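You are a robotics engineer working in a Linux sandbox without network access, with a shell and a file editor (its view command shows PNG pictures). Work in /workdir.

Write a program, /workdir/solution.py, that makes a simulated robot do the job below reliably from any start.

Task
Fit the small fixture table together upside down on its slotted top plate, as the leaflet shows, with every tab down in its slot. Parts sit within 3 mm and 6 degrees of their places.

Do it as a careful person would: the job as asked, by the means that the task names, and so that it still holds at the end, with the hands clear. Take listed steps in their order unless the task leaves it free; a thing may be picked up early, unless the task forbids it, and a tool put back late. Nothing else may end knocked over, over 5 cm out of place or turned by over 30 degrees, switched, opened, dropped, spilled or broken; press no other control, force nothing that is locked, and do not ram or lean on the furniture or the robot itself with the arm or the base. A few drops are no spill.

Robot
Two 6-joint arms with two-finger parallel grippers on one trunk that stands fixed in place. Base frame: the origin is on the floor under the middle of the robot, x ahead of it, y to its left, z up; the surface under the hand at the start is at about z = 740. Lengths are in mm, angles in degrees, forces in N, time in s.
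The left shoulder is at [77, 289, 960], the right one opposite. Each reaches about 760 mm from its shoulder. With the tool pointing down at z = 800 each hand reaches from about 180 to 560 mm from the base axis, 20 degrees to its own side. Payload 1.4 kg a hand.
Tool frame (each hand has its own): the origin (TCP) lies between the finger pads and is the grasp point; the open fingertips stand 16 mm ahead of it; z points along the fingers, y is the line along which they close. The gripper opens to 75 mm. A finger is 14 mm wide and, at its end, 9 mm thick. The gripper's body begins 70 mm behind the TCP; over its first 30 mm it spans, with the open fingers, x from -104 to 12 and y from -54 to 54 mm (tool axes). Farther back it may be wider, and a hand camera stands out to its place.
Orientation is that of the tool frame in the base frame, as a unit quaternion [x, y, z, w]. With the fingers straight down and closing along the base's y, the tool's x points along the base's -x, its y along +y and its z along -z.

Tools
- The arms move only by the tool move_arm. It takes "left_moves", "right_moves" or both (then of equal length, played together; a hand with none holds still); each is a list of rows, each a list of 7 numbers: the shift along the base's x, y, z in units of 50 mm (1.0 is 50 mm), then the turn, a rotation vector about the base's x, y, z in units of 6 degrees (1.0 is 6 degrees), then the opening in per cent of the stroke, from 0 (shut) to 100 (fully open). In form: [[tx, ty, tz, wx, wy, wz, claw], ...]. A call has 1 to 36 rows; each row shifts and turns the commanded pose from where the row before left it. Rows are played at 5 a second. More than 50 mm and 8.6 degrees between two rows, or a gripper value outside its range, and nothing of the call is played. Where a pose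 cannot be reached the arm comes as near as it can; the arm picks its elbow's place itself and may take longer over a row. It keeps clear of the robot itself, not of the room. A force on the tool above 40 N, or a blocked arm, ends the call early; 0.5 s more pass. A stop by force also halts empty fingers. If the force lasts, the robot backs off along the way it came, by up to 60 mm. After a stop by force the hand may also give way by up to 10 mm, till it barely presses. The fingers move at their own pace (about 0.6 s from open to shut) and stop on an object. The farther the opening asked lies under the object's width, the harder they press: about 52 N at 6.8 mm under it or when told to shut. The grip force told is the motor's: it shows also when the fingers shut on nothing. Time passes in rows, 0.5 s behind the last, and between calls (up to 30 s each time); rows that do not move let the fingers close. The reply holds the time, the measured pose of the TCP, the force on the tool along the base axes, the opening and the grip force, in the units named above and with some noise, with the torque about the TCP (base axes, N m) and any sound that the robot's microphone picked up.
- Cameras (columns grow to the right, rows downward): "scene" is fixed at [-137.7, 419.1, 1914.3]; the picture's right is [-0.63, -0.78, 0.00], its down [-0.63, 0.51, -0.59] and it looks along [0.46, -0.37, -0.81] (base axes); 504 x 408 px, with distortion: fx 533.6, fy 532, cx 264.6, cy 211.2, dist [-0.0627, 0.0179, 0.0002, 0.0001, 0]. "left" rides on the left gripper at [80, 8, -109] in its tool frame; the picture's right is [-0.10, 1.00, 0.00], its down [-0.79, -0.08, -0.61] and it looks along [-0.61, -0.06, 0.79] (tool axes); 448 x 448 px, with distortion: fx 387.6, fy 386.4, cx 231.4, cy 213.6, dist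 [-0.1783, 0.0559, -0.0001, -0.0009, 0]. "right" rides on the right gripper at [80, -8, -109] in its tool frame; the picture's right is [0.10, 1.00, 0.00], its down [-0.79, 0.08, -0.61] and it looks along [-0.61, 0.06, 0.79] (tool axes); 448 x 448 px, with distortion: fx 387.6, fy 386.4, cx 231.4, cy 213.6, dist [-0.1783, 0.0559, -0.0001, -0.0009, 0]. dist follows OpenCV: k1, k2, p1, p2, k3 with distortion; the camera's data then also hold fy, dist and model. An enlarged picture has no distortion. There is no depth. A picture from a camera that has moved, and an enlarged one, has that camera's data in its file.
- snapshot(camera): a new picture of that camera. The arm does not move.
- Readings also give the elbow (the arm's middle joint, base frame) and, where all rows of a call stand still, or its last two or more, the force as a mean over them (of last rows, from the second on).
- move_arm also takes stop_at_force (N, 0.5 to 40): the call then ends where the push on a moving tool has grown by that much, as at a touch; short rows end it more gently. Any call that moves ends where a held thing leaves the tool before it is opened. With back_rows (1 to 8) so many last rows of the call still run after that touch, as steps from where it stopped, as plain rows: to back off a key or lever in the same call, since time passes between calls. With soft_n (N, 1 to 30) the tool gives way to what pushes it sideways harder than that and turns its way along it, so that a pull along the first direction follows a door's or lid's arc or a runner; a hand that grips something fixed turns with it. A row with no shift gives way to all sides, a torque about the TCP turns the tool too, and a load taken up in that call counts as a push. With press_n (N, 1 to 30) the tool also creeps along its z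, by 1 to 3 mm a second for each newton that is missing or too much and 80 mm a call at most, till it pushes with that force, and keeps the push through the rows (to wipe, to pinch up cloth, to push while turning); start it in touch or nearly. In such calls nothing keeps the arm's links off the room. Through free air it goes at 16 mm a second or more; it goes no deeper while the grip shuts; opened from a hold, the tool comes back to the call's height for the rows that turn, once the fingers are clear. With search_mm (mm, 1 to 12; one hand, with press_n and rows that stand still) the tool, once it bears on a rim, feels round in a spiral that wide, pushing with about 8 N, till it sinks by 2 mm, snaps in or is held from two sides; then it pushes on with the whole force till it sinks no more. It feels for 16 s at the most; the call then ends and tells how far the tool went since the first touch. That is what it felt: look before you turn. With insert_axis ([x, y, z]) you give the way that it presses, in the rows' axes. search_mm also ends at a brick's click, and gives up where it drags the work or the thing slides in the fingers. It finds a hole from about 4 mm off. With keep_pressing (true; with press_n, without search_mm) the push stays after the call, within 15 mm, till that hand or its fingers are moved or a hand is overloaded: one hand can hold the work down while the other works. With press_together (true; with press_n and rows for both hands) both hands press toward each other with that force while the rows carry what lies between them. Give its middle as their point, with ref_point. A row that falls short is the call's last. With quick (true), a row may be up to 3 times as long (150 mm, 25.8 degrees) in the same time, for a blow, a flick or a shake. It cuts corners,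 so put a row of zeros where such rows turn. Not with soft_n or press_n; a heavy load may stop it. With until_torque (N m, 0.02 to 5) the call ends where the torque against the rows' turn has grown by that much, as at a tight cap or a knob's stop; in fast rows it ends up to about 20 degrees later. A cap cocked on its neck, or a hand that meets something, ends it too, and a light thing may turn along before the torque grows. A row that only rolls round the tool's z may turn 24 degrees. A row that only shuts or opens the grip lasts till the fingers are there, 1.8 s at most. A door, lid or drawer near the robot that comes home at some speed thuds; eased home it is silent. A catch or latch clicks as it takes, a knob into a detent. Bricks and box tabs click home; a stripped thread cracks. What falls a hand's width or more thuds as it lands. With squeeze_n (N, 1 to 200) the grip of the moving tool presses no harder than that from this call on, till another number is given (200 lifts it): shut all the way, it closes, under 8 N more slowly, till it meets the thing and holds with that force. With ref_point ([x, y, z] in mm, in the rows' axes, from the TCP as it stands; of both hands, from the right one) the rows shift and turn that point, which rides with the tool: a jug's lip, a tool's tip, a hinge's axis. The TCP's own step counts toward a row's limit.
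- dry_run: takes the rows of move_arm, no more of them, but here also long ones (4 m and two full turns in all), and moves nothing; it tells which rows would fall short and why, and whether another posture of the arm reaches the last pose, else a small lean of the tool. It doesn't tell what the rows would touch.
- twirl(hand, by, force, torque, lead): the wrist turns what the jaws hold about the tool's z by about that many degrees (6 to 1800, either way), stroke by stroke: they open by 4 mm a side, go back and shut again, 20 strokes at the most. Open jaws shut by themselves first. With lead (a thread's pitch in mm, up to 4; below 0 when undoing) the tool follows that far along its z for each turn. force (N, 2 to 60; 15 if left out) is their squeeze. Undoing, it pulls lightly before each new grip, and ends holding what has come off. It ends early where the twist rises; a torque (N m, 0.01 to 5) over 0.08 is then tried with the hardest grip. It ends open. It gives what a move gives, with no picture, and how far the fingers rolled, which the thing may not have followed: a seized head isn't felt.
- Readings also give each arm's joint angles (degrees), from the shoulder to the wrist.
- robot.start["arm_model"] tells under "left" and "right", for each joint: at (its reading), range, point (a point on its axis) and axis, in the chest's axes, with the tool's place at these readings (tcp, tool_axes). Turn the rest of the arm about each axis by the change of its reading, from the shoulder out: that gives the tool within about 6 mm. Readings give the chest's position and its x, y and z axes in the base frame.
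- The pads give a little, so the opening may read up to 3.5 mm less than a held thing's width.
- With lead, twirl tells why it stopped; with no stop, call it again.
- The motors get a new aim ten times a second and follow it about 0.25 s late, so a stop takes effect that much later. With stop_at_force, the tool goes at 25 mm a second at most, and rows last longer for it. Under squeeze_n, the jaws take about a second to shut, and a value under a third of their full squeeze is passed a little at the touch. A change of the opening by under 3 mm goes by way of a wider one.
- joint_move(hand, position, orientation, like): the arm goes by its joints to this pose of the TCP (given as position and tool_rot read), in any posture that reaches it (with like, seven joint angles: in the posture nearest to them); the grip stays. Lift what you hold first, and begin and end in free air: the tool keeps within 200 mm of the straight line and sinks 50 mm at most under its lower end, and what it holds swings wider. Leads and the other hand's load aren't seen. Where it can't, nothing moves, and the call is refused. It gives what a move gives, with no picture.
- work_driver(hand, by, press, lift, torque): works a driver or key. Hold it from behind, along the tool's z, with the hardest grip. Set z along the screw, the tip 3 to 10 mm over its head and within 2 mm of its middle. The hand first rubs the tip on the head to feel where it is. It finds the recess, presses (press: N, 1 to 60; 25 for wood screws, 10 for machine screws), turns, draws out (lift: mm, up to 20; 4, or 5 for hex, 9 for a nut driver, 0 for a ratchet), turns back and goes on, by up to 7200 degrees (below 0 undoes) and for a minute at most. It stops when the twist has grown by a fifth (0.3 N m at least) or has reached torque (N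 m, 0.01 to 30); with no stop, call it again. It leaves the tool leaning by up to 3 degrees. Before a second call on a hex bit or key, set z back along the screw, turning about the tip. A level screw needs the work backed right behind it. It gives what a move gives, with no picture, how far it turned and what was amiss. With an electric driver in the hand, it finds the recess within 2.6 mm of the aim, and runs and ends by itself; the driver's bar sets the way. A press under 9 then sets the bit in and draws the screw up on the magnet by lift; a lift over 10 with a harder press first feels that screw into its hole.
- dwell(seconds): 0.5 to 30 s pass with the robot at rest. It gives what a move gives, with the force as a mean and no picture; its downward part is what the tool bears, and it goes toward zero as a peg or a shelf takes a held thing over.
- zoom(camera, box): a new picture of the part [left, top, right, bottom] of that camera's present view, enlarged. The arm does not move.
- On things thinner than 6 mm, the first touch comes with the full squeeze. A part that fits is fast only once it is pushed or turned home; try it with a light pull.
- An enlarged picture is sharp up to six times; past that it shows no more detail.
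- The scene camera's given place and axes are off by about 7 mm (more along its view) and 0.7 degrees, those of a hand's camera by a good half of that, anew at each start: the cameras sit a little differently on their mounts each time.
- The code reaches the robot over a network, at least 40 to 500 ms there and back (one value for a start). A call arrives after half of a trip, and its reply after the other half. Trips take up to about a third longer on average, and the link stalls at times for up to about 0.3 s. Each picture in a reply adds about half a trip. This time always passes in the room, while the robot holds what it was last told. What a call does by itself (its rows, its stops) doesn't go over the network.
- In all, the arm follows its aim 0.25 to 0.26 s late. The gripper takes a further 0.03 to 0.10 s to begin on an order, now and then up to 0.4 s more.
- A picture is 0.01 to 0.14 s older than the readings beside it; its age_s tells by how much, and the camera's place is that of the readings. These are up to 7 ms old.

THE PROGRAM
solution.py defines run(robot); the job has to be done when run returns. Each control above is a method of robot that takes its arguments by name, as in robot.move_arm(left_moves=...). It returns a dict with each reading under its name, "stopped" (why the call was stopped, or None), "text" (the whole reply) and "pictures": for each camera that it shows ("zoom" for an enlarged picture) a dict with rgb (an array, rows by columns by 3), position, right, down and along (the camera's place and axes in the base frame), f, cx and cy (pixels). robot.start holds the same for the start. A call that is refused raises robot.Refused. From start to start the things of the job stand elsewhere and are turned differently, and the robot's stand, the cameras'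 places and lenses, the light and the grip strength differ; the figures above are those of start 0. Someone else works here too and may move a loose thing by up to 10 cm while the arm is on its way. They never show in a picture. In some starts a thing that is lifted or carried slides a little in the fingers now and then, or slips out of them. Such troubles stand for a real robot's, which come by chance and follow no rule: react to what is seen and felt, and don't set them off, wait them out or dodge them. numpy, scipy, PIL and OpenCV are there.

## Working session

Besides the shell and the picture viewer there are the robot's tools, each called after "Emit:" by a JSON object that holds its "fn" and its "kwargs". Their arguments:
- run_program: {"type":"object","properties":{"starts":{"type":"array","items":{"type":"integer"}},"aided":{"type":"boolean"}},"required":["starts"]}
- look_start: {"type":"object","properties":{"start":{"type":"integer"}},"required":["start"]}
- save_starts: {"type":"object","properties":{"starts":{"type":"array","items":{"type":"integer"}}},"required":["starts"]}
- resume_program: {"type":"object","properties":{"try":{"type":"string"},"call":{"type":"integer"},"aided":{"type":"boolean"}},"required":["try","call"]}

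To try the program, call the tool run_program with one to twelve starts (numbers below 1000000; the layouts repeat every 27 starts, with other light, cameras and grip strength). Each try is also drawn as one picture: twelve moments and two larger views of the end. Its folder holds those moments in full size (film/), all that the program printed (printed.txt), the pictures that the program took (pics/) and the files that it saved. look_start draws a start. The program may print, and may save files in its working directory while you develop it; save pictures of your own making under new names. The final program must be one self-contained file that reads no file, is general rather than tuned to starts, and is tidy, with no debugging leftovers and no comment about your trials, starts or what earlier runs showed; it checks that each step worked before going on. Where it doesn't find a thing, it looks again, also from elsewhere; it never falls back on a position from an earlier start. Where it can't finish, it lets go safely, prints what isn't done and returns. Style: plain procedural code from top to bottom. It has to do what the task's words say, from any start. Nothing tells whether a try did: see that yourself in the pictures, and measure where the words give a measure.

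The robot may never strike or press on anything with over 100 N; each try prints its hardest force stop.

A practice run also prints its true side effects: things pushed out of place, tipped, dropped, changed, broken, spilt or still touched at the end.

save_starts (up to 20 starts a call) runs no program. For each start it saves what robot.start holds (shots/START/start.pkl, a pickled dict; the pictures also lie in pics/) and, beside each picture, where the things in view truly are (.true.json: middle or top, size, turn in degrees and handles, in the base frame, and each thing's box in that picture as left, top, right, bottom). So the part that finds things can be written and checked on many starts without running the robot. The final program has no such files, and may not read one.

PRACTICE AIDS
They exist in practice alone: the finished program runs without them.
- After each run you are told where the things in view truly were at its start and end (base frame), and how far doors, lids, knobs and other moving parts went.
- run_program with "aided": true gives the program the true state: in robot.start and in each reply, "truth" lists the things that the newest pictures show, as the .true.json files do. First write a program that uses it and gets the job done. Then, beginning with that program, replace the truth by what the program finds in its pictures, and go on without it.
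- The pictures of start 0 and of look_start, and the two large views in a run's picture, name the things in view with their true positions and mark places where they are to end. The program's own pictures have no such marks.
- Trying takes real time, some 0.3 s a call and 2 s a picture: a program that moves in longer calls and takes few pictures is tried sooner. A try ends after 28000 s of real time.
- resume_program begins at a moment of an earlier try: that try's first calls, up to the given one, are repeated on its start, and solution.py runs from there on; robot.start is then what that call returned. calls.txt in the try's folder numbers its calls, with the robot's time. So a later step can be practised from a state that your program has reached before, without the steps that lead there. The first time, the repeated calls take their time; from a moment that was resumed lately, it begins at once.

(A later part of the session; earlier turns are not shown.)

```bash
cd /workdir; cat src/50_plan.py src/60_pick.py src/27_lying.py
```

```text
# ---------------------------------------------------------------- planning
def seats_of(kind):
    """Where the parts of a kind belong, in the plate's frame."""
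    if kind == "leg":
        return [shift(x, y, LEG_HIGH) for x in (-CELL_X, CELL_X) for y in (-CELL_Y, CELL_Y)]
    return [shift(x, y, BODY, yaw) for x, y, yaw in SHEETS[kind]["places"]]


def free_seats(job, kind):
    taken = [part["seat"] for part in job["fitted"] + job["loose"] if part["seat"] is not None]
    return [seat for seat in seats_of(kind) if all(np.linalg.norm(seat[:3, 3] - other[:3, 3]) > 1 for other in taken)]


def fitted_boxes(job):
    return [box_of(part["kind"], job["plate"] @ part["seat"]) for part in job["fitted"]]


def loose_boxes(job, but=None):
    return [box_of(part["kind"], part["pose"]) for part in job["loose"] if part is not but]


def grip_pose(kind, grip):
    """The tool in the frame of a part, set off so that the slanted pads lie evenly over the place to hold."""
    tilt, back = grip
    if kind == "leg":
        return tool_pose(0.35 * tilt - 8 if tilt > 0 else 3, 0, -18, 0, tilt)
    return tool_pose(min(0.6 * tilt - 14, 3) - back, 0, -6.5, 0, tilt)


def width_of(kind):
    return LEG if kind == "leg" else THICK


def stance(job, arm, part, pose, grip, margin):
    """The best way for an arm to hold a part at a pose with this grip: its cost, the pose turned so
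    that the hand faces along its x, and the loose legs that are in the way. margin is reach to spare."""
    kind, best = part["kind"], (np.inf, None, [])
    others = [other for other in job["loose"] if other is not part]
    fixed = fitted_boxes(job) + [box_of(other["kind"], other["pose"]) for other in others if other["kind"] != "leg"]
    for yaw in range(0, 360, 90 if kind == "leg" else 180):
        A = pose @ shift(0, 0, 0, yaw)
        roll = abs((yaw_of(A) - bearing(arm, A[:3, 3]) + 180) % 360 - 180)
        T = A @ grip_pose(kind, grip)
        beyond = shift(*carry(shift(0, 0, 0, bearing(arm, A[:3, 3])), [margin, 0, 50]))
        room = slack(arm, joints_for(arm, beyond @ T)) if roll < 125 - min(grip[0], 0) / 2 else -1
        if room < 0 or off_stand(T) < 8:
            continue
        hand = carry(T, hand_points(width_of(kind) + 20))
        bulk = hand[np.linalg.norm(hand - A[:3, 3], axis=1) > 60]
        if gap(hand, fixed) < 2 or gap(bulk, fixed) < 7 or bulk[:, 2].min() < BENCH + 28:
            continue
        hand = np.vstack([hand, carry(A, part_points(kind))])
        gaps = [(gap(hand, [box_of("leg", leg["pose"])]), leg) for leg in others if leg["kind"] == "leg"]
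        cost = 1.5 * max(0, 12 - room) + roll / 30
        cost += sum(14 if d < job["berth"] else np.clip(20 - d, 0, 13) for d, _ in gaps)
        cost += 30 * (kind == "leg" and grip[0] > 36 and not off_plate(job, A))  # the camera would look over the plate
        if cost < best[0]:
            best = (cost, A, [leg for d, leg in gaps if d < job["berth"]])
    return best


def handiest(options):
    """The pose of the best of these stances that has no leg in its way, or None."""
    free = [(cost, pose) for cost, pose, blockers in options if not blockers]
    return min(free, key=lambda option: option[0])[1] if free else None


def stances(job, part, pose, margin):
    grips = LONG_GRIPS if part["kind"].startswith("long") else GRIPS
    return {(i, grip): stance(job, arm, part, pose, grip, margin)
            for i, arm in enumerate(job["arms"]) for grip in grips}


def best_move(job, part, takes, puts):
    """The best way to bring a part from one pose to another in one grip, from the stances at both."""
    costs = {(i, (tilt, back)): takes[i, (tilt, back)][0] + puts[i, (tilt, back)][0]
             + 0.3 * abs(tilt - 20) + 1.5 * max(0, tilt - 36) + back / 5
             + 6 * job["failed"].count((part["kind"], HANDS[i], (tilt, back))) for i, (tilt, back) in takes}
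    i, grip = key = min(costs, key=costs.get)
    return dict(cost=costs[key], part=part, arm=job["arms"][i], grip=grip, source=takes[key][1], goal=puts[key][1],
                blockers=takes[key][2] + puts[key][2], seat=None, onward=False)


def resting_places(job, part):
    """Where a part could be set down: a sheet in an empty groove, a leg on the bare bench, clear of the work."""
    if part["kind"] != "leg":
        sheets = [other["pose"][:3, 3] for other in job["loose"] if other["kind"] != "leg"]
        return [pose for pose in job["grooves"] if all(abs(carry(inv(pose), place)[1]) > 15 for place in sheets)]
    boxes = loose_boxes(job, part) + [(job["plate"], np.array(PLATE) / 2)]
    spots = [spot for spot in job["bare"] if gap([(*spot, BENCH + 20)], boxes) > 48]
    return [shift(*spot, BENCH + LEG_HIGH, 0) for spot in spots if np.linalg.norm(spot - part["pose"][:2, 3]) > 30]


def relay(job, part, takes, puts):
    """The first half of the best way to bring a part to a seat by way of another seat or a resting place."""
    places = [(pose, None) for pose in resting_places(job, part)]
    if part["kind"] != "leg":
        places += [(job["plate"] @ seat, seat) for seat in free_seats(job, part["kind"])]
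    places.sort(key=lambda place: max(np.linalg.norm(place[0][:2, 3] - arm["points"][0][:2]) for arm in job["arms"]))
    best = dict(cost=np.inf)
    for pose, seat in places[:8]:
        there = stances(job, part, pose, 3 if seat is None else 10)
        first, second = best_move(job, part, takes, there), best_move(job, part, there, puts)
        if first["cost"] + second["cost"] + 22 < best["cost"]:
            best = dict(first, cost=first["cost"] + second["cost"] + 22, seat=seat, onward=True)
    return best


def clear_away(job, leg, move):
    """A move that takes a leg out of the way of the hand and the part in another move."""
    takes = stances(job, leg, leg["pose"], 0)
    hand = carry(grip_pose(move["part"]["kind"], move["grip"]), hand_points(WIDE_OPEN)[::5])
    swept = np.vstack([carry(move[end], hand) for end in ("source", "goal")])
    places = [pose for pose in resting_places(job, leg) if gap(swept, [box_of("leg", pose)]) > 35]
    racks = [box_of(part["kind"], part["pose"]) for part in job["loose"] if part["kind"] != "leg"]
    places.sort(key=lambda pose: np.linalg.norm(pose[:3, 3] - leg["pose"][:3, 3]) / 4
                - min(gap([pose[:3, 3]], racks + [(job["plate"], np.array(PLATE) / 2)]), 130))
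    moves = [best_move(job, leg, takes, stances(job, leg, pose, 3)) for pose in places[:10]]
    return min(moves, key=lambda option: option["cost"], default=dict(cost=np.inf))


def plan_move(job, kind):
    """What to move next so that a part of this kind gets into its seat, or None."""
    parts, seats = [part for part in job["loose"] if part["kind"] == kind], free_seats(job, kind)
    takes = [stances(job, part, part["pose"], 0) for part in parts]
    puts = [stances(job, parts[0], job["plate"] @ seat, 3 if kind == "cross rib" else 10) for seat in seats]
    moves = [[dict(best_move(job, part, take, put), seat=seat) for seat, put in zip(seats, puts)]
             for part, take in zip(parts, takes)]
    costs = np.minimum([[move["cost"] for move in row] for row in moves], 100)
    if kind == "leg":  # far cells first, and for them first the legs that stand behind the plate
        behind = np.array([part["pose"][0, 3] > job["plate"][0, 3] + 40 for part in parts])
        far = np.array([(job["plate"] @ seat)[0, 3] > job["plate"][0, 3] for seat in seats])
        pairs = sorted(zip(*linear_sum_assignment(costs + 25 * np.outer(behind, ~far))),
                       key=lambda pair: (not far[pair[1]], not behind[pair[0]], -costs[pair]))
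    else:
        pairs = sorted(zip(*linear_sum_assignment(costs)),
                       key=lambda pair: (parts[pair[0]]["seat"] is None, -costs[pair]))
    for i, j in pairs:
        move = moves[i][j]
        if move["cost"] > 24 and not parts[i]["onward"]:
            move = min(move, relay(job, parts[i], takes[i], puts[j]), key=lambda option: option["cost"])
        for _ in range(3):
            if move["cost"] < np.inf and move["blockers"]:
                move = clear_away(job, move["blockers"][0], move)
        if move["cost"] < np.inf and not move["blockers"]:
            return move
    return None


def next_move(job, kind):
    """The next move for a kind of part; the hand passes loose legs more closely only if it has to."""
    if all(part["kind"] != kind for part in job["loose"]):
        raise Mishap(f"no {kind} is to be seen")
    for berth in (11, 5, 1):
        job["berth"] = berth
        move = plan_move(job, kind)
        if move:
            return move
    raise Mishap(f"no way was found to bring a {kind} to its seat")


# ---------------------------------------------------------------- taking and letting go
def face(pose, like, kind):
    """The pose of a part, turned by its symmetry to head as nearly as it can like another."""
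    part = 90 if kind == "leg" else 180
    return pose @ shift(0, 0, 0, part * round((yaw_of(like) - yaw_of(pose)) / part))


def go_to_view(job, arm, kind, pose, headings=(0,)):
    """Brings the open hand to where its camera sees the whole top of a part at this pose."""
    back, up = (35, 75) if kind == "leg" else (SHEETS[kind]["length"] / 2 - 12, 95)
    pose = level(pose, pose[2, 3])
    for farther, tilt in ((0, 10), (30, 16), (65, 22), (100, 28), (-20, 3), (-45, 0)):
        views = [pose @ shift(0, 0, 0, heading) @ tool_pose(-back - farther, 0, up, 0, tilt) for heading in headings]
        T = max(views, key=lambda view: slack(arm, joints_for(arm, view)))
        if at_ease(arm, T):
            return travel(job, arm, T, WIDE_OPEN)
    T = within_reach(arm, pose @ tool_pose(-back, 0, up, 0, 18))
    if T is None:
        raise Mishap(f"the {arm['side']} arm can't get a view of a {kind}")
    return travel(job, arm, T, WIDE_OPEN)


def find_in_seat(job, pic, kind, seat, least=0.6):
    """Where a picture shows a part that is in its seat or stands higher in it, or None."""
    T, model = job["plate"] @ seat, top_model(kind)
    model = model[unblocked(carry(T @ shift(0, 0, 2), model[:, :3]), pic["camera"][:3, 3], fitted_boxes(job))]
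    spread = [0.6, 0.6, 6, 0.3, 0.3, 0.3] if kind == "leg" else [0.3, 0.3, 6, 0.2, 4, 0.1]
    for heights, pitches in (([0], [0]), (span(6, 1) + 6, span(4, 1)), (span(12, 1) + 24, span(2, 1))):
        prior = inv(pic["camera"]) @ T @ shift(0, 0, np.mean(heights))
        spans = [[0], [0], heights - np.mean(heights), [0], [0] if kind == "leg" else pitches, [0]]
        prior = search(pic, prior, model, spans)
        seen, share, count, _ = refine(pic, prior, model, prior, spread, (2, 2, 2))
        NOTE(job, "seat", pic, seen, model, "%.2f %d" % (share, count), twist(inv(T) @ pic["camera"] @ seen))
        if share > least and count > 15:
            return pic["camera"] @ seen
    return None


def find_loose(job, pic, part, expected):
    """Where a close picture shows a part that is expected on the bench or in a rack, or None."""
    kind, others = part["kind"], loose_boxes(job, part) + fitted_boxes(job)
    if kind == "leg":
        fits = [fit_top(pic, kind, expected @ shift(0, 0, 0, yaw), 8, others) for yaw in (-12, 0, 12)]
        fit, share = max(fits, key=lambda fit: fit[1])
        poses = [level(fit, BENCH + LEG_HIGH)] if share > 0.7 else find_legs([pic])
        pose = next((T for T in poses if np.linalg.norm(T[:3, 3] - expected[:3, 3]) < 15), None)
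    else:
        pose = place_sheet(pic, kind, expected, others)
    if pose is None:
        return None
    fit, share = fit_top(pic, kind, pose, 3, others)
    NOTE(job, "inspect", pic, inv(pic["camera"]) @ (fit if share > 0.5 else pose), top_model(kind), kind, "%.2f" % share, twist(inv(expected) @ face(pose, expected, kind)), twist(inv(pose) @ (fit if share > 0.5 else pose)))
    return fit if share > 0.5 else pose


def inspect(job, arm, part, expected):
    """Looks at a loose part from close by, if need be from several sides, and notes its pose."""
    kind, seat = part["kind"], part["seat"]
    for headings in ((0,), (-15, 15)) if seat is None else ((-25, 25), (-10, 10), (-45, 45)):
        go_to_view(job, arm, kind, expected, headings)
        pic = look(job, arm)
        if seat is None:
            pose = find_loose(job, pic, part, expected)
        else:
            pose = find_in_seat(job, pic, kind, seat, 0.7) if see_plate(job, arm, pic) else None
        if pose is not None:
            part["pose"] = face(pose, expected, kind)
            return
    strike_off(job, part)
    job["missed"].append((kind, expected[:3, 3]))
    raise Mishap(f"a {kind} is not where it was")


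def strike_off(job, part):
    job["loose"] = [other for other in job["loose"] if other is not part]


def held_model(kind):
    """The edges by which a part is seen in the hand."""
    if kind != "leg":
        end = -SHEETS[kind]["length"] / 2
        ends = [line((end, s * THICK / 2, -30), (end, s * THICK / 2, -5), (0, -s, 0), 1) for s in (-1, 1)]
        return np.vstack([top_model(kind, 3)] + ends)
    edge, low = LEG / 2, -LEG_HIGH
    return np.vstack([top_model(kind), line((-edge, -12, low), (-edge, 12, low), (0, 0, -1), 2)])


def see_held(arm, pic, least):
    """Corrects where the held part sits before the camera, if a picture shows this share of its edges."""
    held, model = arm["held"], held_model(arm["held"]["kind"])
    pic = dict(pic, hidden=np.arange(448)[:, None] + np.zeros(448) > 345)
    if held["kind"] == "leg":
        spans, spread = [span(1, 0.5), span(1, 0.5), span(12, 0.5), [0], [0], [0]], [0.7, 0.7, 5, 0.2, 0.3, 0.3]
    else:
        spans, spread = [[0], span(1.5, 0.25), [0], [0], [0], span(0.5, 0.25)], [0.1, 0.7, 0.1, 0.1, 0.1, 0.2]
    prior = held["taken"]
    seen, share, count, _ = refine(pic, search(pic, prior, model, spans), model, prior, spread, (3, 2, 2))
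    NOTE(None, "held", pic, seen, model, "%.2f %d" % (share, count), twist(inv(prior) @ seen))
    if share > least:
        held["seen"] = seen


def holds(job, arm, width):
    return width - 4 < opening_now(job, arm) < width + 2.5


def pick(job, arm, move):
    """Takes the part of a move in the hand; it has just been seen."""
    part = move["part"]
    kind, grip = part["kind"], grip_pose(part["kind"], move["grip"])
    T = part["pose"] @ grip
    travel(job, arm, shift(0, 0, 44 if kind == "leg" else 32) @ T, width_of(kind) + 20)
    if kind == "leg" and part["seat"] is None:
        pic = look(job, arm)
        fit, share = fit_top(pic, kind, part["pose"], 3)
        NOTE(job, "there", pic, inv(pic["camera"]) @ (part["pose"] if fit is None else fit), top_model(kind), "%.2f" % share, None if fit is None else twist(inv(part["pose"]) @ fit))
        if fit is not None and share < 0.3:
            raise Mishap("a leg is no longer under the hand")
    steer(job, arm, [(aim_for(arm, shift(0, 0, 30) @ T), 2), (aim_for(arm, shift(0, 0, 2) @ T), 4)], rest=1)
    NOTE(job, "above", None, None, None, step_between(T, where(job, arm)))
    if np.abs(step_between(T, where(job, arm))[:3]).max() > 6:
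        settle(job, arm, shift(0, 0, 2) @ T)
        steer(job, arm, [(aim_for(arm, shift(0, 0, 2) @ T), 2)], rest=2)
        NOTE(job, "above2", None, None, None, step_between(T, where(job, arm)))
    if np.abs(step_between(T, where(job, arm))[:3]).max() > 9:
        raise Mishap(f"the fingers did not get down over a {kind}")
    settle(job, arm, shift(0, 0, 2) @ T)
    steer(job, arm, [(aim_for(arm, T), 1)])
    set_claw(job, arm, 0.0)
    if not holds(job, arm, width_of(kind)):
        raise Mishap(f"the fingers closed on no {kind}")
    pic = look(job, arm)
    off = twist(grip @ inv(pic["camera"] @ inv(true_mount(arm))) @ part["pose"])
    NOTE(job, "grasp", None, None, None, off, opening_now(job, arm))
    seen = inv(grip @ true_mount(arm)) @ turn(off * [1, 0, 1, 0, 1, 0])
    arm["held"] = dict(kind=kind, width=width_of(kind), move=move, taken=seen, seen=seen)
    see_held(arm, pic, 0.4)
    strike_off(job, part)


def let_go(job, arm):
    """Takes the load off the joints, opens the fingers a little and lifts the hand clear."""
    arm["held"], q = None, joints_now(job, arm)
    steer(job, arm, [(q, 2)])
    if arm["opening"] == 0:
        set_claw(job, arm, min(opening_now(job, arm) + 12.5, WIDE_OPEN))
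    way = [joints_for(arm, shift(0, 0, height) @ true_pose(arm, q)) for height in (12, 26, 40, 52)]
    steer(job, arm, [(q, 2) for q in way if slack(arm, q) > -3])


# ---------------------------------------------------------------- finding fallen parts
# A part that lies is placed by its upper face: origin in its middle, x along the part, z up.
def lying(kind):
    """The pose of a lying part in the frame of its upper face."""
    if kind == "leg":
        return turn([-LEG_HIGH / 2, 0, -LEG / 2, 0, -90, 0])
    return turn([0, -BODY / 2, -THICK / 2, 90, 0, 0])


def face_model(kind):
    """The outline of a lying part's upper face; the ends count twice."""
    if kind == "leg":
        model = rectangle(0, 0, 0, LEG_HIGH, LEG - 2, 3, trim=2)
    else:
        sheet = SHEETS[kind]
        model = rectangle(0, 0, 0, sheet["length"], BODY, 3)
        model[:, 1] += TAB * (model[:, 7] > 0) * (np.abs(np.abs(model[:, 0]) - sheet["tab_at"]) < sheet["tab"] / 2)
    return np.vstack([model, model[model[:, 6] != 0]])


def face_points(kind):
    """Points well inside a lying part's upper face."""
    long, wide = face_model(kind)[:, :2].min(0) + 6
    return grid((long, -long), (wide, -wide), (0, 0), step=4)


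def not_steel(red, green, blue):
    """Where the colours are those of wood or of the bench."""
    return (blue < 0.8 * red) | (green > 1.08 * np.maximum(red, blue))


def face_guesses(pic, kind, near, reach):
    """Places near a point, at its height, where a picture shows even steel in the outline of a lying part."""
    step, model, inside = 3.0, face_model(kind), face_points(kind)
    (red, seen, low), (green, _, _), (blue, _, _) = (lay_flat(pic, near[2], step, channel) for channel in range(3))
    edges = sum((cv2.Sobel(c, -1, 1, 0) + 1j * cv2.Sobel(c, -1, 0, 1)) ** 2 for c in (red, green, blue)) / 192
    edges *= cv2.erode(np.uint8(seen), np.ones((3, 3))) / (np.abs(edges) + 16)
    uneven = np.maximum(np.abs(edges), seen & not_steel(red, green, blue))
    marks = np.float32(np.dstack([edges.real, edges.imag, uneven]))
    half, guesses = int(model[:, 0].max() / step) + 4, []
    marks = np.pad(cv2.GaussianBlur(marks, (0, 0), 0.5), [(half, half), (half, half), (0, 0)])
    middle = np.rint((near[:2] - low) / step).astype(int).tolist()
    wanted = cv2.circle(np.zeros(red.shape, np.uint8), middle, int(reach / step), 1, -1)
    for yaw in range(0, 180 if kind == "leg" else 360, 4):
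        T, pattern = shift(0, 0, 0, yaw), np.zeros((2 * half + 1, 2 * half + 1, 3), np.float32)
        across = (moved(T, model)[:, 6:8] @ [1, 1j]) ** 2
        for channel, (points, values) in enumerate([(model, across.real), (model, across.imag), (inside, -1)]):
            u, v = np.rint(carry(T, points[:, :3])[:, :2].T / step + half).astype(int)
            np.add.at(pattern[..., channel], (v, u), values / len(points))
        _, score, _, at = cv2.minMaxLoc(cv2.matchTemplate(marks, pattern, cv2.TM_CCORR), wanted)
        guesses.append((score, shift(*(low + step * np.array(at)), near[2], yaw)))
    return [T for _, T in sorted(guesses, key=lambda guess: -guess[0])[:4]]


def fit_face(pic, kind, T, boxes, slant):
    """Fits a part's face near the pose T and about as slanted. Returns its pose and how well it shows, from 0 to 1."""
    whole, inside, prior = face_model(kind), face_points(kind), inv(pic["camera"]) @ T
    model = whole[unblocked(carry(T, whole[:, :3]), pic["camera"][:3, 3], boxes, -1)]
    if in_sight(pic, project(pic, carry(prior, model[:, :3]))).sum() < 0.55 * len(whole):
        return T, 0.0
    prior = search(pic, prior, model[::2], [span(8, 1), span(6, 1), span(8, 4), [0], [0], span(3, 1)])
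    seen = refine(pic, prior, model, prior, [5, 5, 6, slant, slant, 3], (3, 2, 2))[0]
    pixels, normal, _ = edge_pixels(pic, seen, model)
    miss, found = find_edges(pic, pixels, normal, model[:, 9], 2)
    met, shown = found & (np.abs(miss) < 1), in_sight(pic, pixels)
    sides = [model[:, 6] < 0, model[:, 6] > 0, model[:, 7] < 0, model[:, 7] > 0, model[:, 1] > BODY / 2 + 1]
    shares = [((met & shown & side).sum() + 1) / ((shown & side).sum() + 2)
              for side in sides[:4 if kind == "leg" else 5]]
    pixels = project(pic, carry(seen, inside))
    pixels = pixels[in_sight(pic, pixels)]
    rough = sample(pic["slopes"][..., 2] + pic["slopes"][..., 4], pixels) > 6
    even = 1 - np.mean(rough | not_steel(*(sample(colour, pixels) for colour in pic["colours"])))
    return pic["camera"] @ seen, np.prod(shares) ** (1 / len(shares)) * min(1, even / 0.7)


def best_face(pic, kind, guesses, boxes):
    """The best fit of a lying part's face to these guesses, and its score; a level one is preferred."""
    fits = [(*fit_face(pic, kind, T, boxes, slant), slant) for T in guesses for slant in (0.05, 4)]
    return max(fits, key=lambda fit: fit[1] - 0.04 * fit[2])[:2]
```

```bash
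cd /workdir; for s in 226 241; do echo == $s; grep -n -A40 "FORCED" runs/056_start$s/log.txt | cut -c1-170 | grep -v "see_plate\|^.*plate " | head -60; done; cat dev/hooks.py | head -60
```

```text
== 226
6:FORCED long rib left [414. 254.] [ 0 -5 18 12  0  0] False
7- 209.2 MISHAP  forced drop
8- 219.5 MISHAP  a long rib is not where it was
9----- call 80 FALLEN long rib [414. 254. 789.] pics 32
10- 226.2 fallen #32 0.64 [410.8 217.  745.4   0.    0.  178. ]
11- 236.7 fallen #33 0.69 [411.5 217.7 744.   -0.    0.   -1.7]
12- 245.6 fallen #34 0.83 [410.6 216.5 745.2   0.   -0.  178.1]
14- 253.7 lying #35 0.80 [411.5 217.6 747.1  -0.    0.   -1.8]
15- 284.0   drag  [ -0.4 -12.    0. ] [-0.5 -3.2 -0.2  2.1 -0.  -0.1]
16- 285.7   drag  [ -0.4 -12.    0. ] [-0.6 -4.1 -0.1  2.3  0.1  0. ]
17- 287.3   drag  [ -0.4 -12.    0. ] [-0.5 -4.6 -0.   2.2  0.1 -0. ]
18- 288.9   drag  [ -0.4 -12.    0. ] [ -0.9 -10.4  -0.3   0.7   0.4  -0.2]
19- 290.7   drag  [ -0.4 -12.    0. ] [ -2.1 -20.4  -0.   -1.1   0.4  -0.5]
21- 299.9 lying #36 0.95 [410.7 210.4 747.1  -0.    0.1   1.5]
22- 310.6 pinch  [-1.5 -0.3 18.6  1.1  0.6 -0.1]
23- 312.1 pinched  [-1.6 22.7 19.6  7.1  0.7  0.2] 0.1
24- 312.1 MISHAP  the fingers closed on no fallen long rib
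25----- call 108 FALLEN long rib [411. 216. 745.] pics 37
26- 321.2 fallen #37 0.88 [410.2 212.  745.7  -0.    0.    1.8]
28- 331.3 lying #38 0.95 [410.4 210.5 747.3  -0.    0.1   1.6]
29- 342.1 pinch  [ 0.1 -0.5 18.4  0.8  0.1  0.1]
30- 343.5 pinched  [-0.6 21.9 18.5  6.8  0.2 -0.1] 0.0
31- 343.5 MISHAP  the fingers closed on no fallen long rib
32----- call 120 FALLEN long rib [410. 212. 746.] pics 39
33- 352.5 fallen #39 0.90 [410.4 212.3 745.6  -0.    0.    1.8]
35- 362.9 lying #40 0.95 [410.4 210.5 746.9  -0.    0.1   1.6]
36- 374.0 pinch  [ 0.1 -0.8 19.5  1.3  0.  -0.1]
37- 375.4 pinched  [-1.8 22.6 18.5  6.4  0.5 -0.4] 0.0
38- 375.4 MISHAP  the fingers closed on no fallen long rib
39----- call 132 FALLEN long rib [410. 212. 746.] pics 41
40- 384.5 fallen #41 0.87 [410.2 211.8 745.8  -0.    0.    1.8]
42- 394.0 lying #42 0.95 [410.4 210.4 747.2  -0.    0.1   1.6]
43- 404.4 pinch  [-0.7 -0.2 18.5  1.1  0.4  0. ]
44- 405.8 pinched  [-1.8 22.6 18.8  7.2  0.3 -0.4] 0.0
45- 405.8 MISHAP  the fingers closed on no fallen long rib
46----- call 144 FALLEN long rib [410. 212. 746.] pics 43
== 241


# ======== dev hooks
import pickle,time
np.set_printoptions(precision=2,suppress=True,linewidth=170)
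JOB=[]; LOG=[]; _LOGF=open('log.txt','w')
def say(*a): print(*a,file=_LOGF,flush=True)
def things(r):
    th=r.get('truth') or []; return th['things'] if isinstance(th,dict) else th
_look=look
def look(job,arm):
    JOB[:]=[job]; pic=_look(job,arm); pic['side']=arm['side']; pic['n']=len(LOG); pic['t']=job['reply']['t']; pic['opening']=opening_now(job,arm)
    LOG.append(dict({k:v for k,v in pic.items() if k not in('colours','slopes','hidden')},errors=arm['errors'].copy(),held=arm['held'] and dict(arm['held'])))
    return pic
def save(job,name='state'):
    pickle.dump({k:v for k,v in job.items() if k not in('robot','reply','pics')},open(name+'.pkl','wb'))
def dump(): pickle.dump(LOG,open('log.pkl','wb'))
def load(robot,f):
    job=pickle.load(open(f,'rb')); job.update(robot=robot,reply=robot.start); return job
def NOTE(job,tag,pic,T,model,*a):
    job=job or JOB[0]
    say('%6.1f'%job['reply']['t'],tag,('#%d'%pic['n'] if pic else ''),*[np.round(x,1) if isinstance(x,np.ndarray) else x for x in a])
    if pic is not None: LOG[pic['n']].setdefault('marks',[]).append((tag,project(pic,carry(T,model[:,:3]))))
NCALL=[0]
class Counting:
    def __init__(s,r): s.r=r; s.start=r.start; s.Refused=r.Refused
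    def __getattr__(s,k):
        def f(**o): NCALL[0]+=1; return getattr(s.r,k)(**o)
        return f
_carry_out=carry_out
def carry_out(job,move):
    os.makedirs('states',exist_ok=True); save(job,'states/%d'%NCALL[0]); say('---- call',NCALL[0]); return _carry_out(job,move)
import os
```

```bash
cd /workdir; cat src/40_survey.py | sed -n 60,199p
```

```text
        return np.concatenate(out)
    first = np.r_[job["plate"][:2, 3], yaw_of(job["plate"]),
                  np.ravel([arm["errors"] / ERROR_SPREAD for arm in job["arms"]])]
    x = least_squares(misses, first, method="lm", max_nfev=200).x
    if np.abs(misses(x)).max() > 5:
        forget_sights(job)
        raise Mishap("the sights of the plate don't agree")
    job["plate"] = shift(x[0], x[1], BENCH + PLATE[2], x[2])
    for arm, errors in zip(job["arms"], x[3:].reshape(2, -1) * ERROR_SPREAD):
        arm["errors"] = errors


def study_plate(job, arm):
    """Looks at the plate from several sides, to learn the arm's errors."""
    take_turn(job, arm)
    pics = []
    for heading, back, z, tilt in ((0, 80, 920, 10), (0, 130, 885, 35), (-65, 50, 885, 12), (-30, 40, 885, 28),
                                   (30, 40, 885, 28), (65, 50, 885, 12)):
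        middle = job["plate"][:3, 3]
        T = within_reach(arm, shift(*middle[:2], 0, bearing(arm, middle) + heading) @ tool_pose(-back, 0, z, 0, tilt))
        if T is not None:
            travel(job, arm, T, WIDE_OPEN)
            pics.append(look(job, arm))
            if sight_plate(job, arm, pics[-1]) and len(arm["sights"]) < 4:
                calibrate(job)
    if len(pics) > 2:
        arm["tips"] = find_fingertips(arm, pics)
    calibrate(job)


def bare_spots(job, pics):
    """Places on the bench around which some picture shows nothing but the bench's own colour."""
    step = 8
    cells = np.mgrid[150:720:step, -640:640:step].transpose(1, 2, 0)
    points = np.dstack([cells, np.full(cells.shape[:2], BENCH)])
    around = np.abs(carry(inv(job["plate"]), points)[..., :2]) - np.array(PLATE[:2]) / 2
    around = (around.max(2) > 12) & (around.max(2) < 60)
    bare = np.zeros(cells.shape[:2], bool)
    for side in HANDS:
        views = []
        for pic in [pic for pic in pics if pic["side"] == side]:
            pixels = project(pic, carry(inv(pic["camera"]), points))
            red, green, blue = (np.log(sample(colour, pixels)) for colour in pic["colours"])
            views.append((np.dstack([red - green, blue - green, green / 7]), in_sight(pic, pixels)))
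        known = np.vstack([tints[seen & around] for tints, seen in views] + [np.zeros((0, 3))])
        for tints, seen in views if len(known) else []:
            bare |= seen & (np.abs(tints - np.median(known, 0)) < 0.045).all(2)
    disc = cv2.getStructuringElement(cv2.MORPH_ELLIPSE, (11, 11))
    bare = cv2.erode(bare.astype(np.uint8), disc, borderValue=0) > 0
    return cells[::3, ::3][bare[::3, ::3]].astype(float)


def off_plate(job, T):
    return (np.abs(carry(inv(job["plate"]), T[:3, 3])[:2]) > np.array(PLATE[:2]) / 2 + 12).any()


def may_be_loose(job, score, T, seated):
    """Whether a sheet seen at T can be a loose one: it stands off the plate, or plainly on a free part of it."""
    if off_plate(job, T):
        return True
    return bool(job["missed"]) and score > 0.38 and gap(carry(T, part_points("cross rib")), seated) > 15


def lacking(job):
    """The kinds of which fewer parts are known than the table needs."""
    return [kind for kind in KINDS
            if sum(part["kind"] == kind for part in job["fitted"] + job["loose"]) < len(seats_of(kind))]


def take_stock(job, pics):
    """Lists the loose parts that these pictures show, the grooves of the racks and the bare places."""
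    legs = [T for T in find_legs(pics) if off_plate(job, T)]
    legs.sort(key=lambda T: sum(np.linalg.norm(T[:3, 3] - place) < 20 for _, place in job["missed"]))
    seated = [box_of(part["kind"], job["plate"] @ part["seat"]) for part in job["fitted"] + job["loose"]
              if part["seat"] is not None]
    sheets = [sheet for sheet in find_sheets(pics, [box_of("leg", T) for T in legs] + seated)
              if may_be_loose(job, *sheet["cross rib"], seated)]
    kinds = [kind for kind in SHEETS for _ in free_seats(job, kind)]
    found = [("leg", T) for T in legs[:len(free_seats(job, "leg"))]]
    found += sort_sheets(sheets, kinds, job["loose"], job["missed"])
    job["missed"] += [(part["kind"], part["pose"][:3, 3]) for part in job["loose"] if part["seat"] is None
                      and all(np.linalg.norm(part["pose"][:3, 3] - T[:3, 3]) > 20 for _, T in found)]
    job["loose"] = [part for part in job["loose"] if part["seat"] is not None]
    job["loose"] += [dict(kind=kind, pose=T, seat=None, onward=False) for kind, T in found]
    job["grooves"] = job["grooves"] or [T for kind, T in found if kind != "leg"]
    job["bare"] = bare_spots(job, pics)


def survey(job):
    """Finds the plate and the loose parts, and on the first time the arms' errors."""
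    pics = []
    job["surveys"] += 1
    for second in (False, True):
        for arm in sorted(job["arms"], key=lambda arm: arm["parked"]):
            views = fan_views(job, arm, second)
            pics += views
            if len(arm["sights"]) < 5:
                for pic in views:
                    sight_plate(job, arm, pic)
                if job["plate"] is not None:
                    calibrate(job)
                    study_plate(job, arm)
        if all(len(arm["sights"]) >= 5 for arm in job["arms"]):
            for pic in pics:
                arm = job["arms"][HANDS.index(pic["side"])]
                pic["camera"] = true_pose(arm, pic["joints"]) @ true_mount(arm)
            take_stock(job, pics)
            if second or not lacking(job):
                return
    raise Mishap("the plate was not found")


def see_plate(job, arm, pic):
    """Sets the plate, with what stands in it, where a picture shows it; False if it doesn't show it well."""
    eye, plate = pic["camera"][:3, 3], level(job["plate"], BENCH + PLATE[2])
    boxes = [box_of(part["kind"], plate @ part["seat"]) for part in job["fitted"]] + loose_boxes(job)
    if arm["held"]:
        boxes.append(box_of(arm["held"]["kind"], pic["camera"] @ arm["held"]["seen"]))
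    model = moved(plate, PLATE_MODEL)
    rows = [model[unblocked(model[:, :3], eye, boxes, 2.5)]]
    for i, part in enumerate(job["fitted"]):
        if part["kind"] != "leg":
            top = moved(plate @ part["seat"], top_model(part["kind"], 6))
            steep = eye[2] - top[:, 2] > 0.14 * np.linalg.norm(eye - top[:, :3], axis=1)
            rows.append(top[steep & unblocked(top[:, :3], eye, boxes[:i] + boxes[i + 1:], -0.3)
                            & unblocked(top[:, :3] + [0, 0, 3], eye, boxes, 2)])
    pivot = shift(*(pic["camera"] @ inv(true_mount(arm)))[:2, 3], BENCH + 25)
    model, prior = moved(inv(pivot), np.vstack(rows)), inv(pic["camera"]) @ pivot
    model = model[in_sight(pic, project(pic, carry(prior, model[:, :3])), -60)]
    for reach, turned, least in ((5, 0, 45), (20, 6, 70)):
        if len(model) < least:
            break
        spans = [span(reach, 1 + reach // 20)] * 2 + [span(2, 2), [0], [0], span(turned, 1.5)]
        seen, share, count, doubt = refine(pic, search(pic, prior, model[::2], spans), model, prior,
                                           [reach, reach, 1.3, 0.25, 0.25, 0.5 + turned])
        NOTE(job, "plate" + "?" * (not (share > 0.6 and count > least and doubt[:3].max() < 1.1)), pic, seen, model, "%.2f %d" % (share, count), twist(inv(prior) @ seen), doubt[:3])
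        if share > 0.6 and count > least and doubt[:3].max() < 1.1:
            job["plate"] = pic["camera"] @ seen @ inv(pivot) @ plate
            return True
    return False
```

```bash
cd /workdir; for r in 039 044 055; do for d in runs/${r}_*; do echo "$d: $(grep -c MISHAP $d/log.txt) $(grep MISHAP $d/log.txt | head -2 | cut -c1-90 | tr '\n' '|') pinch:$(grep -c ' pinched' $d/log.txt)"; done; done
```

```text
runs/039_start108: 8  813.8 MISHAP  a long apron does not go into its seat| 836.5 MISHAP  a long apron does not go into a groove| pinch:0
runs/039_start110: 0  pinch:0
runs/039_start111: 0  pinch:0
runs/039_start113: 5  293.9 MISHAP  a long rib has slipped out of the fingers| 294.8 MISHAP  the left arm was stopped: stopped in row 1 (left hand): the held thing left| pinch:0
runs/039_start117: 0  pinch:0
runs/039_start118: 0  pinch:0
runs/039_start124: 0  pinch:0
runs/039_start128: 0  pinch:0
runs/039_start130: 1  153.0 MISHAP  the left arm was stopped: stopped in row 10 (left hand): the held thing lef| pinch:0
runs/039_start134: 0  pinch:0
runs/039_start14: 0  pinch:0
runs/039_start15: 0  pinch:0
runs/044_start135: 0  pinch:0
runs/044_start136: 7  273.4 MISHAP  the right arm was stopped: stopped in row 24 (right hand): the held thing l| 859.3 MISHAP  the fingers did not get down over a leg| pinch:0
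runs/044_start138: 1  387.0 MISHAP  the right arm was stopped: stopped in row 11 (right hand): the held thing l| pinch:0
runs/044_start139: 5  568.3 MISHAP  the left arm was stopped: stopped in row 11 (left hand): the held thing lef| 579.7 MISHAP  a long apron is not where it was| pinch:0
runs/044_start140: 0  pinch:0
runs/044_start141: 0  pinch:0
runs/044_start144: 0  pinch:0
runs/044_start147: 0  pinch:0
runs/044_start153: 2  223.7 MISHAP  the left arm was stopped: stopped in row 9 (left hand): the held thing left| 872.4 MISHAP  the right arm was stopped: stopped in row 10 (right hand): the held thing l| pinch:0
runs/044_start154: 7  847.4 MISHAP  the right arm was stopped: stopped in row 10 (right hand): the held thing l| 910.5 MISHAP  a leg is not where it was| pinch:0
runs/044_start157: 0  pinch:0
runs/044_start161: 0  pinch:0
runs/055_start190: 0  pinch:0
runs/055_start193: 0  pinch:0
runs/055_start195: 0  pinch:0
runs/055_start196: 1  855.1 MISHAP  the right arm was stopped: stopped in row 12 (right hand): the held thing l| pinch:0
runs/055_start197: 1  173.3 MISHAP  the left arm was stopped: stopped in row 9 (left hand): the held thing left| pinch:0
runs/055_start202: 0  pinch:0
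runs/055_start204: 0  pinch:0
runs/055_start206: 2  632.8 MISHAP  the left arm was stopped: stopped in row 9 (left hand): the held thing left| 658.1 MISHAP  the left arm was stopped: stopped in row 9 (left hand): the held thing left| pinch:0
runs/055_start210: 0  pinch:0
runs/055_start212: 0  pinch:0
runs/055_start213: 0  pinch:0
runs/055_start214: 8  641.1 MISHAP  the left arm was stopped: stopped in row 8 (left hand): the held thing left| 983.6 MISHAP  no leg is to be seen| pinch:0
```

```bash
cd /workdir; cat src/70_fit.py
```

```text
# ---------------------------------------------------------------- fitting
# A held part is steered by its foot, the middle of its lower edge, relative to where the foot is to end:
# along x, across y, up z, and the turns about these: lean, pitch and yaw.
HOME, FREE = (0, 0, 0, 0, 0, 0), (0, 0, 0)


def foot_of(kind):
    return shift(0, 0, -LEG_HIGH if kind == "leg" else -BODY - TAB)


def tool_for(arm, goal, offset):
    """The tool's pose for this offset of the held part, with less of its turns where the reach ends."""
    foot = foot_of(arm["held"]["kind"])
    for share in (1, 0.7, 0.4, 0):
        T = goal @ foot @ turn(np.repeat([1, share], 3) * offset) @ inv(foot) @ inv(in_hand(arm))
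        if slack(arm, joints_for(arm, T)) > -2:
            break
    return T


def offset_of(kind, pose, goal):
    return twist(inv(goal @ foot_of(kind)) @ pose @ foot_of(kind))


def offset_now(job, arm, goal):
    return offset_of(arm["held"]["kind"], where(job, arm) @ in_hand(arm), goal)


def feel(job, arm, goal, *steps, on=0.0):
    """Moves the held part's foot by steps of (offset, push along x, y, z and, if any, torque about z, rows).

    The push acts on a point this far along the foot. Returns the offset at which the foot has come to rest."""
    at = carry(foot_of(arm["held"]["kind"]), (on, 0, 0))
    steer(job, arm, [(aim_for(arm, tool_for(arm, goal, offset), force=goal[:3, :3] @ push[:3], at=at,
                              torque=(0, 0, sum(push[3:]))), rows) for offset, push, rows in steps])
    NOTE(job, "  feel", None, None, None, np.array(steps[-1][0], float), "->", offset_now(job, arm, goal))
    if not holds(job, arm, arm["held"]["width"]):
        raise Mishap(f"a {arm['held']['kind']} has slipped out of the fingers")
    return offset_now(job, arm, goal)


def hover(job, arm, goal, offset):
    """Brings the held part to rest at an offset in free air, and takes out what the arm lags."""
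    feel(job, arm, goal, (offset, FREE, 3), (offset, FREE, 1))
    settle(job, arm, tool_for(arm, goal, offset))


def wiggle(job, arm, goal, at, strength, lean=1.0):
    """Presses the held part down while pushing it to all sides in turn; at is where it rests."""
    steps = []
    for i in range(12):
        c, s, slow = np.cos(np.pi * i / 3), np.sin(np.pi * i / 3), np.sin(np.pi * i / 6)
        offset = (0, 0, max(at[2] - 4 - i, 0), lean * np.cos(np.pi * i / 6), lean * slow * 0.6, 0)
        steps.append((offset, (strength * c, strength * s, -1.5 - strength, 0.08 * strength * slow), 1))
    return feel(job, arm, goal, *steps, (steps[-1][0][:3] + (0, 0, 0), (0, 0, -2 - strength), 2))


def height_of(kind, at):
    """How far the higher tab, or the foot, of a part at this offset is from being all the way down."""
    return at[2] + (0 if kind == "leg" else SHEETS[kind]["tab_at"]) * abs(np.sin(np.radians(at[4])))


def slide_in(job, arm, goal, attempt, rim=TAB):
    """Lands a sheet on the corner of a tab, on a rim this high, and drags it till that tab drops in and then the other.

    Returns how far the sheet has sunk below the rim."""
    kind, slots = arm["held"]["kind"], rim == TAB
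    sheet, end = SHEETS[kind], (1, -1, -1, 1)[attempt % 4]
    pitch, corner = end * (3.2 if kind.startswith("long") else 3.8), end * (sheet["tab_at"] + sheet["tab"] / 2)
    raised = corner * np.sin(np.radians(pitch))
    x, up = -slots * end * (5 if kind == "short apron" and attempt % 2 == 0 else 7), np.eye(6)[2]
    if slots and kind.endswith("apron"):  # the ends of the ribs guide it
        way = np.sign(goal[:2, 1] @ (goal[:2, 3] - job["plate"][:2, 3]))
        start, side = np.array([x, 0, rim + raised, -2.5 * way, pitch, 0]), -1.5 * way
        feel(job, arm, goal, (start + [0, 7 * way, 13, 0, 0, 0], FREE, 5))
        at = landed = feel(job, arm, goal, (start + 11 * up, (0, side, 0), 4), (start, (0, side, 0), 3),
                           (start, (0, side, -4), 3), on=corner / 2)
        side = 0.8 * way if attempt % 3 == 2 else side
    else:
        way = np.sign(goal[:2, 1] @ (goal[:2, 3] - arm["points"][0][:2])) * (-1) ** attempt
        start, side = np.array([x, -(5 if slots else 7) * way, rim + raised, -3 * way, pitch, 0]), 0.8 * way
        feel(job, arm, goal, (start + 10 * up, FREE, 5))
        landed = feel(job, arm, goal, (start + 10 * up, FREE, 1), (start, FREE, 3), (start, (0, 0, -3), 3), on=corner)
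        at = feel(job, arm, goal, ((x, 2 * way, landed[2], start[3], pitch, 0), (0, 2.2 * way, -4), 12), on=corner)
    if slots and at[2] < 26 and abs(at[1]) < 7:
        along = (2 * end, 0, at[2] - 1, start[3], pitch, 0)
        at = feel(job, arm, goal, (along, (3.6 * end, side, -4), 12), on=0.7 * corner)
    if at[2] > rim + 20 or abs(at[1]) > (7 if slots else 11):
        return 0.0
    y = 0 if slots else at[1] - 2 * way
    at = feel(job, arm, goal, ((0, y, at[2] - 2, 0, 0.3 * pitch, 0), (0, 0, -4), 3))
    for push in (-2 * way, 2 * way):
        if height_of(kind, at) > 2 or push == -2 * way:
            flat = (0, y, at[2] - 2, 0, 0, 0)
            at = feel(job, arm, goal, (flat, (0, 0, -4), 2), (flat, (0, push, -4), 5), on=-0.8 * corner)
    at = feel(job, arm, goal, ((0, y, at[2] - 2 if slots else 0, 0, 0, 0), (0, 0, -5), 4))
    if slots and height_of(kind, at) > 2.5 and abs(at[1]) < 4:
        at = wiggle(job, arm, goal, at, 2.6, 1.5)
    return landed[2] - raised - at[2]


def is_caught(job, arm, goal):
    """Whether a sheet that rests on the plate withstands a tug to and fro, as it does with its tabs in the slots."""
    x, y, z = offset_now(job, arm, goal)[:3]
    ends = [feel(job, arm, goal, ((x + 8 * way, y, z - 2, 0, 0, 0), (2.4 * way, 0, -2), 6))[0] for way in (1, -1)]
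    feel(job, arm, goal, ((x, y, z - 2, 0, 0, 0), (0, 0, -3), 3))
    NOTE(job, "  TUG", None, None, None, "%.1f" % (ends[0] - ends[1]), "z %.1f" % z)
    return ends[0] - ends[1] < 8


def scrape(job, arm, goal, at, strength):
    """Drags a part that rests on an edge lightly across to one side and the other, till it drops."""
    height, first = at[2], -1 if at[1] > 0 else 1
    for way in (first, -first):
        at = feel(job, arm, goal, ((0, 2 * way, height - 2, 0, 0, 0), (0, strength * way, -1.5), 7))
        if at[2] < height - 2.5:
            break
    return at


def sink(job, arm, goal, at):
    """Works a part that has found its way in as far down as it goes."""
    kind, strength = arm["held"]["kind"], 1.5
    for _ in range(9):
        if height_of(kind, at) < strength or strength > 3.6:
            break
        before, at = at, wiggle(job, arm, goal, at, strength)
        if at[2] > before[2] - 3:
            strength += 0.5
        if kind == "cross rib" and abs(at[2] - BODY / 2) < 3.5:
            at = scrape(job, arm, goal, at, strength)
    feel(job, arm, goal, (HOME, (0, 0, -5), 3))


def drop_into_notches(job, arm, goal):
    """Lowers a cross rib into the notches of the long ribs and on into its slots."""
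    hover(job, arm, goal, (0, 0, BODY + 9, 0, 0, 0))
    at = feel(job, arm, goal, ((0, 0, BODY + 6, 0, 0, 0), FREE, 1), ((0, 0, BODY - 6, 0, 0, 0), (0, 0, -2.5), 6))
    sink(job, arm, goal, at)


def drop_into_cell(job, arm, goal, attempt):
    """Dips one corner of a leg into its cell, pushes it into a corner of the cell and stands it up."""
    x, y = np.sign(carry(inv(goal), job["plate"][:3, 3])[:2]) * (-1 if attempt % 3 < 2 else 1)
    start = np.array([-3.5 * x, -3.5 * y, BODY + 10, -4 * y, 4 * x, 0])
    hover(job, arm, goal, start + [0, 0, 2, 0, 0, 0])
    feel(job, arm, goal, (start, FREE, 1), (start - [0, 0, 11, 0, 0, 0], (0, 0, -2.5), 5))
    corner = np.array([2 * x, 2 * y, BODY - 3, -4 * y, 4 * x, 0])
    feel(job, arm, goal, (corner, (1.2 * x, 1.2 * y, -3), 7))
    sink(job, arm, goal, feel(job, arm, goal, (corner * [0.5, 0.5, 0.8, 0, 0, 0], (x, y, -3), 5)))


def sight_seat(job, arm, T):
    """Finds the plate from the tool pose T, or from farther back and looking more steeply if too little of it shows."""
    back = shift(0, 0, 0, yaw_of(T @ in_hand(arm)))[:3, 0]
    points = np.vstack([hand_points(LEG), carry(in_hand(arm), part_points(arm["held"]["kind"]))])
    for distance, height, nod in ((0, 0, 0), (50, 0, 0), (90, 15, 0), (40, 60, 20), (120, 60, 0), (160, 70, 0)):
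        view = shift(*(-distance * back + [0, 0, height])) @ T @ turn([0, 0, 0, 0, nod, 0])
        clear = gap(carry(view, points), fitted_boxes(job) + loose_boxes(job)) > 10
        if distance == 0 or clear and slack(arm, joints_for(arm, view)) > 0:
            travel(job, arm, view)
            pic = look(job, arm)
            see_held(arm, pic, 0.5 if arm["held"]["kind"] == "leg" else 0.7)
            if see_plate(job, arm, pic):
                break
    else:
        forget_sights(job)
        raise Mishap("the plate is not where it was")
    if distance:
        travel(job, arm, T)


def see_seat(job, arm, seat, like):
    """Looks at the plate and the held part. Returns the seat's pose, and the part's offset from it."""
    pic, held = look(job, arm), arm["held"]
    see_plate(job, arm, pic)
    see_held(arm, pic, 0.5 if held["kind"] == "leg" else 0.7)
    goal = face(job["plate"] @ seat, like, held["kind"])
    NOTE(job, "  SEEN", None, None, None, offset_of(held["kind"], pic["camera"] @ held["seen"], goal))
    return goal, offset_of(held["kind"], pic["camera"] @ held["seen"], goal)


def may_let_go(job, arm, goal, at, attempt):
    """Whether the held part, seen at this offset, is so far in its seat that it stands by itself."""
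    kind = arm["held"]["kind"]
    height = height_of(kind, at)
    if kind in ("leg", "cross rib"):
        return height < 13 and np.abs(at[:2]).max() < 9
    if abs(at[0]) > 8 or abs(at[1]) > 4.5 or height - at[2] > 1.5 + attempt / 3:
        return False
    return height < 18 and is_caught(job, arm, goal)  # it may have slid in the fingers


def lift_out(job, arm, goal, above):
    at = offset_now(job, arm, goal) * [1, 1, 1, 0, 0, 0]
    feel(job, arm, goal, (at, FREE, 2), (at + [0, 0, 12, 0, 0, 0], FREE, 3), (above, FREE, 5), (above, FREE, 1))


def fit_in(job, arm, seat, goal):
    """Brings the held part into a seat of the plate; goal is that seat as the hand is to face it."""
    kind = arm["held"]["kind"]
    outside = 6 * np.sign(goal[:2, 1] @ (goal[:2, 3] - job["plate"][:2, 3])) * kind.endswith("apron")
    above = (0, outside, BODY + 20, 0, 0, 0)
    sight_seat(job, arm, tool_for(arm, goal, above))
    for attempt in range(8):
        goal = face(job["plate"] @ seat, goal, kind)
        if kind == "leg":
            drop_into_cell(job, arm, goal, attempt)
        elif kind == "cross rib":
            drop_into_notches(job, arm, goal)
        else:
            slide_in(job, arm, goal, attempt)
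        goal, at = see_seat(job, arm, seat, goal)
        if may_let_go(job, arm, goal, at, attempt):
            return
        lift_out(job, arm, goal, above)
        see_seat(job, arm, seat, goal)
    raise Mishap(f"a {kind} does not go into its seat")


def set_down(job, arm, goal):
    """Stands the held part on the bench or in a groove of a rack."""
    kind, above = arm["held"]["kind"], (0, 0, 36, 0, 0, 0)
    if kind == "leg":
        travel(job, arm, tool_for(arm, goal, (0, 0, 20, 0, 0, 0)))
        feel(job, arm, goal, ((0, 0, 12, 0, 0, 0), FREE, 2), (HOME, (0, 0, -2.5), 5))
        return
    travel(job, arm, tool_for(arm, goal, above))
    for attempt in range(4):
        if slide_in(job, arm, goal, attempt, GROOVE) > GROOVE / 2:
            return
        lift_out(job, arm, goal, above)
    job["grooves"] = [groove for groove in job["grooves"] if abs(carry(inv(groove), goal[:3, 3])[1]) > 15]
    raise Mishap(f"a {kind} does not go into a groove")
```

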